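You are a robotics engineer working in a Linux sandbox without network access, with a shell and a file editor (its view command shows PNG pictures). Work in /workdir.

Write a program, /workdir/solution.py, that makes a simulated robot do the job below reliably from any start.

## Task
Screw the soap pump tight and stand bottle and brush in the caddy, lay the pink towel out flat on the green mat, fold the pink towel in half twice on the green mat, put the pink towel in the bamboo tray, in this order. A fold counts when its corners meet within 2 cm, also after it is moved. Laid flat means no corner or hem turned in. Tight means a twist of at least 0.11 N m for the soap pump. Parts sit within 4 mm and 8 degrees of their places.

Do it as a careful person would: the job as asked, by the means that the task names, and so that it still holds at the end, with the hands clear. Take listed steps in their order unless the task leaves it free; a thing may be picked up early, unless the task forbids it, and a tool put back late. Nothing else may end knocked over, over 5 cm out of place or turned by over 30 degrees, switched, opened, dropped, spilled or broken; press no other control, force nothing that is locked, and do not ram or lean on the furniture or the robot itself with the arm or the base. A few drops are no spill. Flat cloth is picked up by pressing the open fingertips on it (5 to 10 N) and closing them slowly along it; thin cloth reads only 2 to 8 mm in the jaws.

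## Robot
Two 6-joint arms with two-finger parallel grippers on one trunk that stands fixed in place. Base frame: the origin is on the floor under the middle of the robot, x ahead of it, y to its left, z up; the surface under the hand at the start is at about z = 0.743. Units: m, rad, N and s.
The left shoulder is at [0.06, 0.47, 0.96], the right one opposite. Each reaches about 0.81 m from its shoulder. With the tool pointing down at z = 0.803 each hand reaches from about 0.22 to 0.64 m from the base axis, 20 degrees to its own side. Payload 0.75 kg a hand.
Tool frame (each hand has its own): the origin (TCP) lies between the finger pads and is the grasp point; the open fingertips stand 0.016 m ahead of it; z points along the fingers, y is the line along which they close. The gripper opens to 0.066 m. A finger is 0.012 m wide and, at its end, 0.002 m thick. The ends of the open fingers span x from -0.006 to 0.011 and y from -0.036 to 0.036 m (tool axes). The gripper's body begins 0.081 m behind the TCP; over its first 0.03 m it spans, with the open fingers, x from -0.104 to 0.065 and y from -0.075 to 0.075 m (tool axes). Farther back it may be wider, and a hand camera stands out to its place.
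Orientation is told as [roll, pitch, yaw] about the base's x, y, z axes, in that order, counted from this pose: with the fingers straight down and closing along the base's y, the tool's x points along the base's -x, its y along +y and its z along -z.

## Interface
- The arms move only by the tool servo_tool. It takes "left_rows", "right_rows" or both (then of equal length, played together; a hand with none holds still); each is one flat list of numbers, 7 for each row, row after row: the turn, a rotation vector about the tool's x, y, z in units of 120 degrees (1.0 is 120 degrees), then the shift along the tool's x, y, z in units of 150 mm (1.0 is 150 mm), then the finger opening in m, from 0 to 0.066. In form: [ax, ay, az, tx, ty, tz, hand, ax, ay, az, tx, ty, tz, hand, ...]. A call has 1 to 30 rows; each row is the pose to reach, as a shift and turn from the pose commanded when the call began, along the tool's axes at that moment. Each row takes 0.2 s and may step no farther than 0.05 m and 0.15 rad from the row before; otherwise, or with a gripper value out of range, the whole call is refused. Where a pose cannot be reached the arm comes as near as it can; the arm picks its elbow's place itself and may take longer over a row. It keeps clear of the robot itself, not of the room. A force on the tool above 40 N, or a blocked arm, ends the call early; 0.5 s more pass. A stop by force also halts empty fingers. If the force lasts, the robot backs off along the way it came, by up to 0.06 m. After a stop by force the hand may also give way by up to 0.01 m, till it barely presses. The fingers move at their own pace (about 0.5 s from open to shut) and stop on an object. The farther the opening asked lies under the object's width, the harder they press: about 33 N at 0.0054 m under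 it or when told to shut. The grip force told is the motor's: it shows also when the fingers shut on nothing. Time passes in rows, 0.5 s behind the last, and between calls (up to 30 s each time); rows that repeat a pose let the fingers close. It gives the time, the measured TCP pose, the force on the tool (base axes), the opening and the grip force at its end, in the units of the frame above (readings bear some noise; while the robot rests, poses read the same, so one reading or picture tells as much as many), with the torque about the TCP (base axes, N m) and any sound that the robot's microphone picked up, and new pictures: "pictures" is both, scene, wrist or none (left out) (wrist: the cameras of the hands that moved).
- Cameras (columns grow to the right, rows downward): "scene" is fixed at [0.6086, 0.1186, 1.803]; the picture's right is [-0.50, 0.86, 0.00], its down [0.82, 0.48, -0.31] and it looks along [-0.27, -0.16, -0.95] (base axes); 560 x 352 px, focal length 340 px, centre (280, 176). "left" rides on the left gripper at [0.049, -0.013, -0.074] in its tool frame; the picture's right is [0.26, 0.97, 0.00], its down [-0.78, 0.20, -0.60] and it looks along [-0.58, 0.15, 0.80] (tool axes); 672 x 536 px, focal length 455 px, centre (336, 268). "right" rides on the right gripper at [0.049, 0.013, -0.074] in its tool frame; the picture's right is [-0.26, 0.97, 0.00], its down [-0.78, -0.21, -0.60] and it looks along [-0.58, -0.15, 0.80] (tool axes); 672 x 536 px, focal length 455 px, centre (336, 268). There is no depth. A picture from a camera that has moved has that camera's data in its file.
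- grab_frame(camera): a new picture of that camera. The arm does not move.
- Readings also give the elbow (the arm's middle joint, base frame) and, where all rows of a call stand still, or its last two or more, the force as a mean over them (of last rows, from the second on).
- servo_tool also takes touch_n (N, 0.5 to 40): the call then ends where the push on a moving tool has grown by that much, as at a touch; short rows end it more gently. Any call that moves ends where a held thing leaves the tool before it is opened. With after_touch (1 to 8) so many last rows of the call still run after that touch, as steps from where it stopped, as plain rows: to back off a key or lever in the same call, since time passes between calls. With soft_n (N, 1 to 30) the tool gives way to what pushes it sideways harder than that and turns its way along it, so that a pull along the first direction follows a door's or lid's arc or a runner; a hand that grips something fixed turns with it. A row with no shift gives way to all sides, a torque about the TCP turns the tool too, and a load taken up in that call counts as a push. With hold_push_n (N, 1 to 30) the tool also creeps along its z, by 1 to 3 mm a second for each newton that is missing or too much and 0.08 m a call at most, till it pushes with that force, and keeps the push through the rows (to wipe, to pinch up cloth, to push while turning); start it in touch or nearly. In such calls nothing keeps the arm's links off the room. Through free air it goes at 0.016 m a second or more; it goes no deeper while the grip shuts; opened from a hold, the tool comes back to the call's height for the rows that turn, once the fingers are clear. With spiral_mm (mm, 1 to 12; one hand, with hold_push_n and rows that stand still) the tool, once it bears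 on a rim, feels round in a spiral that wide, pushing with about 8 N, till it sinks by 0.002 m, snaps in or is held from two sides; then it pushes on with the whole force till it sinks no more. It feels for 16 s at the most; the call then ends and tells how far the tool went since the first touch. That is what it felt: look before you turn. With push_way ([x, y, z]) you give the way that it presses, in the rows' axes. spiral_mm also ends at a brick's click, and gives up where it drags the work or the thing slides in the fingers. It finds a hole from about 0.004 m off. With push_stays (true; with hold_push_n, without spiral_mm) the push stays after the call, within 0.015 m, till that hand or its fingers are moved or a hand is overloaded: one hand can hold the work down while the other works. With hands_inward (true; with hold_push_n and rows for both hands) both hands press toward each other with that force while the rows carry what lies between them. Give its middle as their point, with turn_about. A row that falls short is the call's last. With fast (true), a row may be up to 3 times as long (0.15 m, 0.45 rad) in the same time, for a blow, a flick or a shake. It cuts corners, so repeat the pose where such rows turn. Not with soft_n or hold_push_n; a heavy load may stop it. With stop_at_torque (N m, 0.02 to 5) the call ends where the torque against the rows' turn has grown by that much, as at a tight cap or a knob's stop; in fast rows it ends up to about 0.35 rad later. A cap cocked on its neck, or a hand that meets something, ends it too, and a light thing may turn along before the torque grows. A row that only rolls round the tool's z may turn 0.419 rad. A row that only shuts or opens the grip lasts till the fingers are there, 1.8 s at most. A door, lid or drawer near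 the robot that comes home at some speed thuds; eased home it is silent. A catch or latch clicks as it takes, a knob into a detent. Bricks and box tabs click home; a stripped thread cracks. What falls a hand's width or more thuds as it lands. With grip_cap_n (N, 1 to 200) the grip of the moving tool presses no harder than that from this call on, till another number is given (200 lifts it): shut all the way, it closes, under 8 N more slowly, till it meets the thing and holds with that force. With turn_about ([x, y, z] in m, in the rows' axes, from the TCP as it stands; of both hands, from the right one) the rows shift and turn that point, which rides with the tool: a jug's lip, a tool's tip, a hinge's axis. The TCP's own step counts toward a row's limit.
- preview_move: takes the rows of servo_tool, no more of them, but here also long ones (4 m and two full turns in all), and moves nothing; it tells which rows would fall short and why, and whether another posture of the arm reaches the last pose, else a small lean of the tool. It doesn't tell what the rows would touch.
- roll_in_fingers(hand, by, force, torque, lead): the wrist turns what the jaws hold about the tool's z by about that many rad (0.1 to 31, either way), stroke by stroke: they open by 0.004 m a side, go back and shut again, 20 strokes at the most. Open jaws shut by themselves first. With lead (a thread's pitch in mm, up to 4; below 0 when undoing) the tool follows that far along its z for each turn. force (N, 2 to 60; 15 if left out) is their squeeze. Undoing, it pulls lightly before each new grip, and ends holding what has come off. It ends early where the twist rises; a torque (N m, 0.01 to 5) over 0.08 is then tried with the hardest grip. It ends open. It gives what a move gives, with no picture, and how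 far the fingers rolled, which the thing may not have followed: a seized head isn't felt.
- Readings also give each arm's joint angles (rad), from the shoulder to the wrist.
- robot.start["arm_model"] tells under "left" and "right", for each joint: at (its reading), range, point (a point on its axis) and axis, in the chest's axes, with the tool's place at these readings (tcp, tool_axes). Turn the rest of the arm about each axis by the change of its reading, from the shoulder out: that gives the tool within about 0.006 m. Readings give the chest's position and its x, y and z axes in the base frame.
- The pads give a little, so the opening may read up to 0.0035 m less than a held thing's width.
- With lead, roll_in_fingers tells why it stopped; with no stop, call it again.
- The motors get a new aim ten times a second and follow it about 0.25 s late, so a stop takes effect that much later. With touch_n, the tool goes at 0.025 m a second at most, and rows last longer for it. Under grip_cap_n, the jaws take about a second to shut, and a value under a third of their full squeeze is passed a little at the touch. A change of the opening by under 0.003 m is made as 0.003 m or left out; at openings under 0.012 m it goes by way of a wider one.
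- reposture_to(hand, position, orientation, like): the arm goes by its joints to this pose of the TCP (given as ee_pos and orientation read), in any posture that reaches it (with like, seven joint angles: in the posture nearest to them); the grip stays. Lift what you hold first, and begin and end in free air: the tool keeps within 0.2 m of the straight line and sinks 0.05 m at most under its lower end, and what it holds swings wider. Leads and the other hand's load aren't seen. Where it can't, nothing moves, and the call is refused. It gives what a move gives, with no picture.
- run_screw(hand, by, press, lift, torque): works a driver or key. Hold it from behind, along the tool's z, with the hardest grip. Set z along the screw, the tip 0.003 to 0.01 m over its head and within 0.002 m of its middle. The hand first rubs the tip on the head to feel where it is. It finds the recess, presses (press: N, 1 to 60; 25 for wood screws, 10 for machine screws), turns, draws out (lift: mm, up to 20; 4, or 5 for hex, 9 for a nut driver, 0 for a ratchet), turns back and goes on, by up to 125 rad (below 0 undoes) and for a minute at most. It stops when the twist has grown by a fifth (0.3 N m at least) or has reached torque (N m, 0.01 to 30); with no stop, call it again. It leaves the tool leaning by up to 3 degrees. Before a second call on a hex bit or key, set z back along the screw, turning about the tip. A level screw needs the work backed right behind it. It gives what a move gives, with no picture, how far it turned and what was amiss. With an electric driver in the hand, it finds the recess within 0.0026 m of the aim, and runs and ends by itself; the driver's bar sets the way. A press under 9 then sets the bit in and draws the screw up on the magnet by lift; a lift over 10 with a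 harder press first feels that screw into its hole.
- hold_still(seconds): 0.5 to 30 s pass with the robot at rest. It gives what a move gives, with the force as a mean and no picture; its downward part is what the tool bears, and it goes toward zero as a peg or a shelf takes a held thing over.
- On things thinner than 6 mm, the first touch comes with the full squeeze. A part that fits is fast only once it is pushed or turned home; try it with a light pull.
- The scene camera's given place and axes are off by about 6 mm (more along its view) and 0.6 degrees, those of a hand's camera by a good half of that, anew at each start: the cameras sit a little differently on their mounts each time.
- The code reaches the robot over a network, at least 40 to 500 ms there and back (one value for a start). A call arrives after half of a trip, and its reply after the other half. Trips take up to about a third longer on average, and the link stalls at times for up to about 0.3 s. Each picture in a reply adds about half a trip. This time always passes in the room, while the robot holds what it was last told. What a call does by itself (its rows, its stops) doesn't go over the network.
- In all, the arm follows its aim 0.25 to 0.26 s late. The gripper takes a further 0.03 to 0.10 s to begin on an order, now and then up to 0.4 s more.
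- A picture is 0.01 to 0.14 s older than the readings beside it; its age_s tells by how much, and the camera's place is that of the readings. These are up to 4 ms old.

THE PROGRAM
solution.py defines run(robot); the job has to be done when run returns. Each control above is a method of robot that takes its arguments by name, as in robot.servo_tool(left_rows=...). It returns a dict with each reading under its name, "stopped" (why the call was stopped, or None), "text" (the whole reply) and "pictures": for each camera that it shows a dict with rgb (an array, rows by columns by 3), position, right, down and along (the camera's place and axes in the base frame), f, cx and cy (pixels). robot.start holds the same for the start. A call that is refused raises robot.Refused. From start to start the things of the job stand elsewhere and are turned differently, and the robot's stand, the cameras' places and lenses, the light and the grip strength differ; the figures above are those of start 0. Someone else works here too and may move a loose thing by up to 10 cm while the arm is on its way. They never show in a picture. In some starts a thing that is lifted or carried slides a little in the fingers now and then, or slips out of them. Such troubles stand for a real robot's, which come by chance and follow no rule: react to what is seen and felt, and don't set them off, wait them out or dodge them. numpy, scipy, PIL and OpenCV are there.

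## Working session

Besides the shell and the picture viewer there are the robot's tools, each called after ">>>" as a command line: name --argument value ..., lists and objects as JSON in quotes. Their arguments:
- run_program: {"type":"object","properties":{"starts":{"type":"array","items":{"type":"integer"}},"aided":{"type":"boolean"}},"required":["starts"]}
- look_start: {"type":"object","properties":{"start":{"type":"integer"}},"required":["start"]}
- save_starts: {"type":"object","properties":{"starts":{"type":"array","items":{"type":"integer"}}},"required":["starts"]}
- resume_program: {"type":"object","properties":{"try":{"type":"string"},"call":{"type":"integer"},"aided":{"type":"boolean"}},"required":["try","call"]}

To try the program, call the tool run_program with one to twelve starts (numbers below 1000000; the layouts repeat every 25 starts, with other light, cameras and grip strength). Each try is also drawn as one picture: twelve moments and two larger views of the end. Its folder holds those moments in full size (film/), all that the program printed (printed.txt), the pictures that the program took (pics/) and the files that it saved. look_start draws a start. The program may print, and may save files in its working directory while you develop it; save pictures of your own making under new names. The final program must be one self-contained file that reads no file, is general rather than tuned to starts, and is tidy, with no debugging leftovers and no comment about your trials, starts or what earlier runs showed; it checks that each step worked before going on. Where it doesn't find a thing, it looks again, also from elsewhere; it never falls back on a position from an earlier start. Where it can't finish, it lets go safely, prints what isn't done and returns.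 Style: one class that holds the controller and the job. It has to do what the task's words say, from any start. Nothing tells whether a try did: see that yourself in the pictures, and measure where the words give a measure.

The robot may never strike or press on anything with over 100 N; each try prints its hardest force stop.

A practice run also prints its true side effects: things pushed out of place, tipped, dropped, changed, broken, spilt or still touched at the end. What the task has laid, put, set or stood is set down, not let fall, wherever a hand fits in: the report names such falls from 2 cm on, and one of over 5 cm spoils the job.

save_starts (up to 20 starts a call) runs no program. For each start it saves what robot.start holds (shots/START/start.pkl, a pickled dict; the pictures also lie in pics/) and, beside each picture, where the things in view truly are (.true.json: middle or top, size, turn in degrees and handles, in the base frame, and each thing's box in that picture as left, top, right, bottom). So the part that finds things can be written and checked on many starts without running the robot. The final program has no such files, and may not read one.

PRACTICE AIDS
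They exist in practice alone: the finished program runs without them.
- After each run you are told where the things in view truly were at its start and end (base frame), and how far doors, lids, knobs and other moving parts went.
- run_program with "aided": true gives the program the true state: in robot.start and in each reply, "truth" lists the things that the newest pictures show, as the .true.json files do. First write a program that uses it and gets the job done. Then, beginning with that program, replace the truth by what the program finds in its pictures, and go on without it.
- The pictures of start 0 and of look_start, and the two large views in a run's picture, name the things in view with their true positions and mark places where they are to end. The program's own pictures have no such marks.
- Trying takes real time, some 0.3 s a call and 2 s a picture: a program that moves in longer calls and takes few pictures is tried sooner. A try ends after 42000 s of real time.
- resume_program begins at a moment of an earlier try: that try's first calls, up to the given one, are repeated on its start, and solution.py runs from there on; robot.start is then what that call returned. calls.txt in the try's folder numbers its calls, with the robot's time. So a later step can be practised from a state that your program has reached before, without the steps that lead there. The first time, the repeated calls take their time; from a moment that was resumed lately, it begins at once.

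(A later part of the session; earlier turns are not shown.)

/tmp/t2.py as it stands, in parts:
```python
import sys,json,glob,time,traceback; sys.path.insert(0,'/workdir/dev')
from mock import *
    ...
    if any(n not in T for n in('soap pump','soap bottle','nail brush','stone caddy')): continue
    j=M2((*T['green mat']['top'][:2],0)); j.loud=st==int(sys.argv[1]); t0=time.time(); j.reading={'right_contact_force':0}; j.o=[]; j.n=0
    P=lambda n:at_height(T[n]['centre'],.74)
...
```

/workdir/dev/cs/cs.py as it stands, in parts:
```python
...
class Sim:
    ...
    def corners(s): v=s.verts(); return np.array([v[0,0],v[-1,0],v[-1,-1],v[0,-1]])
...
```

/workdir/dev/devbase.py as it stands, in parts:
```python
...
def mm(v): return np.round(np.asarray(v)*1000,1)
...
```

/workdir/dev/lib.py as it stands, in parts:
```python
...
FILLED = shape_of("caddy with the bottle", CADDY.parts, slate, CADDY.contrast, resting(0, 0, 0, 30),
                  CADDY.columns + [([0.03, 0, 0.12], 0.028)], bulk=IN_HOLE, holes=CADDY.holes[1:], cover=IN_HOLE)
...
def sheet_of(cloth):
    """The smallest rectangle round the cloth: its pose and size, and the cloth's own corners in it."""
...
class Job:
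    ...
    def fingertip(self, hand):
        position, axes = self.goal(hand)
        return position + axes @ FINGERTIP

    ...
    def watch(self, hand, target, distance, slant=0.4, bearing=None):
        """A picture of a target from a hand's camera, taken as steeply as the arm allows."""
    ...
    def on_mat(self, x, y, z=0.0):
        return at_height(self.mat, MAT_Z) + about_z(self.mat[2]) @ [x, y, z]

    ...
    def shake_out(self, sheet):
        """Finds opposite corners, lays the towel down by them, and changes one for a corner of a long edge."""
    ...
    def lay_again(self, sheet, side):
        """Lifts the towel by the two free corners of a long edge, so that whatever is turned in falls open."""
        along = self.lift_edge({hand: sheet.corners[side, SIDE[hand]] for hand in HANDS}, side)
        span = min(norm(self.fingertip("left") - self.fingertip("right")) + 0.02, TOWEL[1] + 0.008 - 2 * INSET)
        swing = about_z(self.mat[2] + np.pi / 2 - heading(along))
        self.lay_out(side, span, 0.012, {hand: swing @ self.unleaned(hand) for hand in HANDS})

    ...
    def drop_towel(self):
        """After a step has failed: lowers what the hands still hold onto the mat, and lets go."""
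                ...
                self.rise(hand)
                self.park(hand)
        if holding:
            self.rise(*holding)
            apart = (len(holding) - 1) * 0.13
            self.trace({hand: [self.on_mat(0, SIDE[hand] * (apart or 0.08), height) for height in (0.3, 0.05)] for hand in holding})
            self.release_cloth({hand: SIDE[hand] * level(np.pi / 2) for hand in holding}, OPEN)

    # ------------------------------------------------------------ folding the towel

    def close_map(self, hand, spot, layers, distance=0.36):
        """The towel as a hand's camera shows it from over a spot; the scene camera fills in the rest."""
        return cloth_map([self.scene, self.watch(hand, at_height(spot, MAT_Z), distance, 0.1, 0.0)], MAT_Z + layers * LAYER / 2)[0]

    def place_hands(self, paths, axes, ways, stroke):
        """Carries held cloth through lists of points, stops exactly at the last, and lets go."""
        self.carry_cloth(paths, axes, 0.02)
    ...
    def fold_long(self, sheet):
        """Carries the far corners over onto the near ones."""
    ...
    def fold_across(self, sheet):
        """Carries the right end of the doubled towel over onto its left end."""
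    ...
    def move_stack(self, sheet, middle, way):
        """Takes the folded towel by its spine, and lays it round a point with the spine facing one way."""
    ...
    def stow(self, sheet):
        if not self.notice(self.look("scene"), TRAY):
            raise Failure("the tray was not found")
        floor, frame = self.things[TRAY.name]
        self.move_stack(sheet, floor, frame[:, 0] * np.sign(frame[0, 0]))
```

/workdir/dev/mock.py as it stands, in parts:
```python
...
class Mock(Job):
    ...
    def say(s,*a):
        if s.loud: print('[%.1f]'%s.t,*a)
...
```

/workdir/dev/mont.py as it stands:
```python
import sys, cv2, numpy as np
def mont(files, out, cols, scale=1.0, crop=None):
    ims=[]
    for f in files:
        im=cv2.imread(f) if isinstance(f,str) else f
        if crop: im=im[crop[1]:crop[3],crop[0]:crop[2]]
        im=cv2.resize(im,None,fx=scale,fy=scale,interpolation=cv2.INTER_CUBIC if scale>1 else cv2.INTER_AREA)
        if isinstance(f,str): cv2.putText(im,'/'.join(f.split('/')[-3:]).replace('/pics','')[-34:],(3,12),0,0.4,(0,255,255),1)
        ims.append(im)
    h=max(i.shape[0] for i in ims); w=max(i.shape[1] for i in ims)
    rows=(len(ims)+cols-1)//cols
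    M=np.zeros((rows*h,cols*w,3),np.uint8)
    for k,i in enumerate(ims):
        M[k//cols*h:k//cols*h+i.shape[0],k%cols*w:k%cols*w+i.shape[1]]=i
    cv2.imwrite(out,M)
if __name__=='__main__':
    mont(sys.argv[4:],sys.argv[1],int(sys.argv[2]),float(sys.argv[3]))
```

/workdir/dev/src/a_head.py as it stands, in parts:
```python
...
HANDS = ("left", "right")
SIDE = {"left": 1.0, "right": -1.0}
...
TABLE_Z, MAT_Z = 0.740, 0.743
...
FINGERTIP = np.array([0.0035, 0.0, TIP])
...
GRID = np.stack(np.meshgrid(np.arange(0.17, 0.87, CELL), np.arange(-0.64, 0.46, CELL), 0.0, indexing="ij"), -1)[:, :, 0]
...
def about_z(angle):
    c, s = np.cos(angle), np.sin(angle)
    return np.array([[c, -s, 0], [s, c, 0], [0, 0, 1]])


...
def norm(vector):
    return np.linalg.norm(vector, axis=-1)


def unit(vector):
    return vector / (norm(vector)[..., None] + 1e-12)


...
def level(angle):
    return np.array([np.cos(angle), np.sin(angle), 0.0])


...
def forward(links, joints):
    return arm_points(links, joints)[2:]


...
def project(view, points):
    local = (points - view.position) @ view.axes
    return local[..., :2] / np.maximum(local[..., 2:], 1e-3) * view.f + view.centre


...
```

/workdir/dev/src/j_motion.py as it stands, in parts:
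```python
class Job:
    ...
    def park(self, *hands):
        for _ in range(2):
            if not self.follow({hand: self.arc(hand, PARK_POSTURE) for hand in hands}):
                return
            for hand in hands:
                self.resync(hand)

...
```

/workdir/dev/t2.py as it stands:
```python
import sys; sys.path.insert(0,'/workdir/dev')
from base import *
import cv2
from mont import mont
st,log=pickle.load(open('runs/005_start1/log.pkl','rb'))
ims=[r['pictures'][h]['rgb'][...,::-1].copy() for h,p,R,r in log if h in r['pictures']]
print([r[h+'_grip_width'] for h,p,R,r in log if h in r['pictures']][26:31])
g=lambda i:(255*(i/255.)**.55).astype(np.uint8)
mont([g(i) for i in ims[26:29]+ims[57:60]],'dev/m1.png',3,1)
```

```bash
cd /workdir/dev; cat > /tmp/t.py <<'E'
import sys; sys.path.insert(0,'/workdir/dev')
from mock import *
OPTIONS={}
Mock.option=lambda s,n,*v:v[OPTIONS.get(n,lambda k,c:0)(s.variant,0)%len(v)]
Mock.resync=lambda s,h:None; Mock.pushing=lambda s:s.variant%3!=2; Mock.tail=lambda s:''
exec(open('/workdir/dev/exp/tw6.py').read())
def mask(x,y,sx,sy,yaw=0):
    L=(GRID-[x,y,0])@about_z(yaw); return (abs(L[...,0])<sx/2)&(abs(L[...,1])<sy/2)
def sheet(j,*a): return sheet_of(mask(*a))
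tip0=lib.cloth_tip; rng=np.random.default_rng(0)
for k,mat in enumerate([(.38,-.005,0),(.43,.045,0),(.43,-.005,0),(.38,.045,0)]*4):
    j=Mock(mat); j.loud=k==int(sys.argv[1]); j.variant=100+k; j.reading={h+'_contact_force':[0,0,0] for h in HANDS}; j.scene=None
    j.things={FILLED.name:(j.on_mat(-.08,.315,0.0),about_z(k))}
    hy=[-.23,.15][k//8]; heap=(norm(GRID[...,:2]-[.66,hy])<.08)|mask(.64,hy+.07,.08,.08,.8)
    lib.cloth_map=lambda v,z:(heap,~heap)
    off=[np.r_[rng.uniform(-.08,.08,2),-rng.uniform(.33,.44)]]
    def ray(v):
        hold=max(HANDS,key=lambda h:j.fingertip(h)[2]); t=j.fingertip(hold)+off[0]; p=project(v,t)
        if not(5<p[0]<667 and 5<p[1]<531): print(k,'tip out of view',p)
        return v.position,unit(t-v.position)
    lib.lowest_ray=ray
    sbs=j.side_by_side
    def side(h):
        n={x:len(j.trail[x]) for x in HANDS}; d0=norm(j.fingertip('left')-j.fingertip('right')); sbs(h)
        m=min(len(j.trail[x])-n[x] for x in HANDS); P=[[ (lambda p,R:p+R@FINGERTIP)(*forward(j.arm[x].links,q)) for q in j.trail[x][-m:]] for x in HANDS]
        j.say('dist',mm(d0),mm(norm(np.subtract(*P))),'minz',np.array(P)[...,2].min()); off[0]=np.r_[rng.uniform(-.08,.08,2),-.49]
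    j.side_by_side=side
    lib.cloth_tip=lambda c,d,n=None:tip0(c,d,n) if n is not None and n[0]>.5 else (n,-d)
    h=HANDS[k//4%2]; lib.top_flap=lambda v,m:(h,np.array([.29,m+.1*SIDE[h],0]))
    j.notice=lambda *a:True; j.things['tray']=(j.on_mat(-.01,-.39),np.eye(3))
    xc=mat[0]+np.clip(.4-mat[0],-.022,.022); yc=mat[1]-.015
    try:
        j.shake_out(sheet_of(heap)); j.park(*HANDS); j.say('--- again'); lib.cloth_tip=tip0
        j.lay_again(sheet(j,xc,yc,.297,.435,.1),1); j.park(*HANDS); j.say('--- again')
        j.lay_again(sheet(j,xc,yc,.297,.435,-.1),-1); j.park(*HANDS); j.say('--- fold')
        heap=mask(xc,yc,.297,.435,.03)
        j.fold_long(sheet_of(heap)); j.park(*HANDS); j.say('--- fold2')
        x=xc-.075; s=sheet(j,x,yc,.15,.435); j.watch('left',s.corners[-1,1],.25,.1,0.); j.park('left')
        heap=mask(x,yc,.15,.435); l0=j.look
        def look(n):
            global heap
            if n=='scene': heap=mask(x,-.03,.15,.22)
            return l0(n)
        j.look=look
        j.fold_across(s); j.park(*HANDS); j.say('--- stow')
        s=sheet_of(heap); j.watch('left',s.corners[-1,1],.25,.7,-1.); j.park('left')
        j.move_stack(s,np.array([.33,-.04,MAT_Z]),level(-np.pi/2)); j.park(*HANDS)
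        j.stow(s); j.park(*HANDS); j.watch('right',j.things['tray'][0],.3,.2,0.); j.drop_towel()
        print(k,round(j.t),'maxstep',[round(np.abs(np.diff(j.trail[h],axis=0)).max(),2) for h in HANDS])
    except Failure as e:
        import traceback; print(k,e,[f.name for f in traceback.extract_tb(e.__traceback__)])
E
python3 /tmp/t.py 0 | cut -c1-190 | awk 'NR<=34 || /^[0-9]/'; python3 /tmp/t2.py 99 | tail -12 | cut -c1-200
```

```text
[3.3] right 13 tip [ 501.2 -281.3 1015.5] lean 10 q [ 0.352  0.587  0.812  0.124  1.875 -0.1  ] maxstep 0.09
[3.7] heap 0 [ 639.7 -134.6    0. ]
[6.6] right 11 tip [ 639.7 -134.6  758.2] lean 40 q [ 0.405  1.029  1.017  0.706  0.62  -1.112] maxstep 0.16
[11.1] right 19 tip [ 639.7 -134.6  758.2] lean 40 q [ 0.405  1.029  1.017  0.706  0.62  -1.112] maxstep 0.00
[11.1] pushed [[0.0, 0.0, 11.0]] [[0, 0, 0]] 
[12.2] right 2 tip [ 639.7 -134.6  788.2] lean 40 q [ 0.405  0.971  1.026  0.663  0.659 -1.06 ] maxstep 0.03
[12.2] width [3.0] [[0.0, 0.0, 5.0]]
[16.9] right 20 tip [ 380. -100. 1450.] lean 84 q [ 0.86   0.03   0.728 -0.003  0.918 -0.172] maxstep 0.20
[21.8] left 21 tip [399.8 179.2 993.5] lean 50 q [ 0.334  0.21   1.725  0.929  1.273 -1.786] maxstep 0.09
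[26.1] left 16 tip [ 333.7   14.  1127.3] lean 90 q [ 1.03  -0.045  2.07   0.    -0.454 -0.   ] maxstep 0.11
[30.6] tip [ 401.2 -135.1 1115.2] [[0.8, -1.8, 0.3], [0.8, -1.8, 0.3], [0.8, -1.8, 0.3]]
[32.5] left 6 tip [ 371.1  -84.9 1138.2] lean 90 q [ 1.075  0.26   1.625  0.144 -0.318 -0.137] maxstep 0.08
[37.0] tip [ 401.3 -135.6 1115.3] [[0.7, -1.2, 0.2], [0.7, -1.2, 0.2], [0.7, -1.2, 0.2]]
[38.7] left 5 tip [ 414.9 -158.3 1138.3] lean 90 q [ 1.068  0.554  1.158  0.263 -0.146 -0.26 ] maxstep 0.11
[40.8] length 337 width 3.0
[42.1] right 3 tip [ 380. -140. 1360.] lean 60 q [ 0.804  0.006  0.782 -0.003  1.306 -0.228] maxstep 0.13
[45.4] left 13 tip [ 360.  150. 1100.] lean 0 q [ 0.819  0.343  0.91   0.     1.889 -0.211] maxstep 0.16
[45.4] right 13 tip [ 360. -150. 1100.] lean 0 q [ 0.819  0.343  0.909 -0.     1.889 -0.212] maxstep 0.04
[45.4] dist 319.1 [225.2 212.3 199.3 186.5 174.5 164.4 158.  157.3 164.  178.9 201.3 229.8 263.2 300. ] minz 1.0722104052893913
[50.0] left 12 tip [ 380.  100. 1450.] lean 84 q [ 0.86   0.029  0.729 -0.003  0.918 -0.171] maxstep 0.12
[53.1] right 12 tip [ 399.8 -179.2  993.5] lean 50 q [ 0.334  0.21   1.724  0.929  1.273 -1.786] maxstep 0.13
[57.8] right 18 tip [263.1 -36.1 989.2] lean 90 q [ 1.133  0.152  2.433 -0.    -1.014  0.   ] maxstep 0.13
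0 tip out of view [402.184 -51.947]
0 tip out of view [402.184 -51.947]
0 tip out of view [402.184 -51.947]
[62.3] tip [302.6 148.8 960. ] [[0.0, 1.3, 0.0], [0.0, 1.3, 0.0], [0.0, 1.3, 0.0]]
[64.4] right 7 tip [277.8  95.9 983. ] lean 90 q [ 1.242  0.451  1.931  0.15  -0.817 -0.103] maxstep 0.08
[68.9] tip [302.7 149.6 960. ] [[-0.1, 0.5, 0.0], [-0.1, 0.5, 0.0], [-0.1, 0.5, 0.0]]
[70.6] right 5 tip [314.  173.6 983. ] lean 90 q [ 1.223  0.662  1.525  0.155 -0.622 -0.126] maxstep 0.09
[72.7] length 498 width 3.0
[74.0] left 3 tip [ 380.  140. 1360.] lean 60 q [ 0.804  0.006  0.783 -0.003  1.306 -0.227] maxstep 0.13
[77.7] left 15 tip [ 360.  150. 1100.] lean 0 q [ 0.819  0.343  0.91  -0.     1.889 -0.211] maxstep 0.04
[77.7] right 15 tip [ 360. -150. 1100.] lean 0 q [ 0.82   0.343  0.91   0.     1.889 -0.313] maxstep 0.17
[77.7] dist 477.4 [384.2 364.2 343.4 321.8 299.5 276.6 253.9 232.3 213.4 199.4 192.9 196.  209.6 232.7 263.5 300. ] minz 0.9799505376220978
0 322 maxstep [np.float64(0.22), np.float64(0.24)]
1 320 maxstep [np.float64(0.24), np.float64(0.25)]
2 tip out of view [295.995 -18.581]
2 tip out of view [295.995 -18.581]
2 tip out of view [295.995 -18.581]
2 322 maxstep [np.float64(0.22), np.float64(0.24)]
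3 322 maxstep [np.float64(0.22), np.float64(0.24)]
4 319 maxstep [np.float64(0.22), np.float64(0.24)]
5 tip out of view [340.164   2.815]
5 tip out of view [340.164   2.815]
5 tip out of view [340.164   2.815]
5 324 maxstep [np.float64(0.24), np.float64(0.27)]
6 tip out of view [318.978   1.343]
6 tip out of view [318.978   1.343]
6 tip out of view [318.978   1.343]
6 323 maxstep [np.float64(0.22), np.float64(0.27)]
7 321 maxstep [np.float64(0.22), np.float64(0.27)]
8 tip out of view [379.223  -0.145]
8 tip out of view [379.223  -0.145]
8 tip out of view [379.223  -0.145]
8 tip out of view [307.108 -24.712]
8 tip out of view [307.108 -24.712]
8 tip out of view [307.108 -24.712]
8 322 maxstep [np.float64(0.22), np.float64(0.24)]
9 321 maxstep [np.float64(0.24), np.float64(0.25)]
10 tip out of view [393.098 -10.239]
10 tip out of view [393.098 -10.239]
10 tip out of view [393.098 -10.239]
10 tip out of view [343.342  -0.386]
10 tip out of view [343.342  -0.386]
10 tip out of view [343.342  -0.386]
10 321 maxstep [np.float64(0.22), np.float64(0.25)]
11 tip out of view [393.901 -11.658]
11 tip out of view [393.901 -11.658]
11 tip out of view [393.901 -11.658]
11 322 maxstep [np.float64(0.22), np.float64(0.33)]
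12 tip out of view [367.945 -10.002]
12 tip out of view [367.945 -10.002]
12 tip out of view [367.945 -10.002]
12 tip out of view [291.439 -45.847]
12 tip out of view [291.439 -45.847]
12 tip out of view [291.439 -45.847]
12 322 maxstep [np.float64(0.22), np.float64(0.24)]
13 319 maxstep [np.float64(0.24), np.float64(0.21)]
14 tip out of view [377.2    -7.209]
14 tip out of view [377.2    -7.209]
14 tip out of view [377.2    -7.209]
14 324 maxstep [np.float64(0.22), np.float64(0.27)]
15 324 maxstep [np.float64(0.22), np.float64(0.27)]
13 ok t=232 cpu 0.5 ['ttle 0/0', 'pump 0/-152', 'pump 38/0', 'pump 0/76', 'pump 0/17', 'rush 7/0'] maxstep 3.43
14 ok t=230 cpu 0.6 ['ttle 27/0', 'pump 0/-93', 'pump 38/0', 'pump 0/76', 'pump 0/14', 'rush 7/-17'] maxstep 3.43
15 ok t=229 cpu 0.6 ['ttle 0/0', 'pump 0/28', 'pump 38/0', 'pump 0/76', 'pump 0/16', 'rush 7/-124'] maxstep 3.43
16 ok t=233 cpu 0.7 ['ttle 0/0', 'pump 0/-64', 'pump 38/0', 'pump 0/76', 'pump 0/21', 'rush 15/0'] maxstep 3.43
17 ok t=224 cpu 0.5 ['ttle 0/0', 'pump 0/7', 'pump 38/0', 'pump 0/76', 'pump 0/9', 'rush 7/17'] maxstep 3.43
18 ok t=229 cpu 0.7 ['ttle 24/0', 'pump 0/-91', 'pump 38/0', 'pump 0/76', 'pump 0/19', 'rush 11/-35'] maxstep 3.43
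19 ok t=235 cpu 0.6 ['ttle 0/0', 'pump 11/53', 'pump 38/0', 'pump 0/76', 'pump 0/12', 'rush 11/-126'] maxstep 3.43
20 ok t=227 cpu 0.5 ['ttle 0/0', 'pump 0/-48', 'pump 38/0', 'pump 0/76', 'pump 0/13', 'rush 7/0'] maxstep 3.43
21 ok t=226 cpu 0.7 ['ttle 0/0', 'pump 0/-60', 'pump 38/0', 'pump 0/76', 'pump 0/11', 'rush 11/-53'] maxstep 3.43
22 ok t=228 cpu 0.6 ['ttle 0/0', 'pump 0/9', 'pump 38/0', 'pump 0/76', 'pump 0/15', 'rush 7/0'] maxstep 3.43
23 ok t=240 cpu 2.2 ['ttle 0/0', 'pump 0/127', 'pump 38/0', 'pump 0/76', 'pump 0/16', 'rush 11/-126'] maxstep 3.43
24 ok t=233 cpu 0.5 ['ttle 0/0', 'pump 0/-155', 'pump 38/0', 'pump 0/76', 'pump 0/20', 'rush 7/0'] maxstep 3.43/workdir/dev/mock.py:25: RuntimeWarning: invalid value encountered in arccos
  P,R=s.goal(h); s.say(h,len(p)-1,'tip',mm(P+R@FINGERTIP),'lean %.0f'%np.degrees(np.arccos(-R[2,2])),'q',p[-1],'maxstep %.2f'%np.abs(np.diff(p,axis=0)).max())
/workdir/dev/mock.py:25: RuntimeWarning: invalid value encountered in arccos
  P,R=s.goal(h); s.say(h,len(p)-1,'tip',mm(P+R@FINGERTIP),'lean %.0f'%np.degrees(np.arccos(-R[2,2])),'q',p[-1],'maxstep %.2f'%np.abs(np.diff(p,axis=0)).max())
```

```bash
cd /workdir; ls dev dev/src dev/exp; wc -l dev/src/*
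```

```text
dev:
__pycache__
base.py
build.sh
cal
cal_poses.pkl
calib.py
cs
design.py
devbase.py
ed.py
exp
fing.py
gen_cal.py
kin.py
lib.py
m1.png
m2.png
mock.py
mont.py
old_towel.py
old_towel5.py
pk.py
src
t1.py
t2.py
t3.py
t4.py
t5.py

dev/exp:
cal.py
pin.py
pm1.py
pm2.py
pm3.py
tw1.py
tw2.py
tw3.py
tw4.py
tw5.py
tw6.py

dev/src:
a_head.py
b_things.py
c_cloth.py
j_motion.py
m_things.py
p_towel.py
   302 dev/src/a_head.py
   235 dev/src/b_things.py
   132 dev/src/c_cloth.py
   334 dev/src/j_motion.py
   455 dev/src/m_things.py
   448 dev/src/p_towel.py
  1906 total
```

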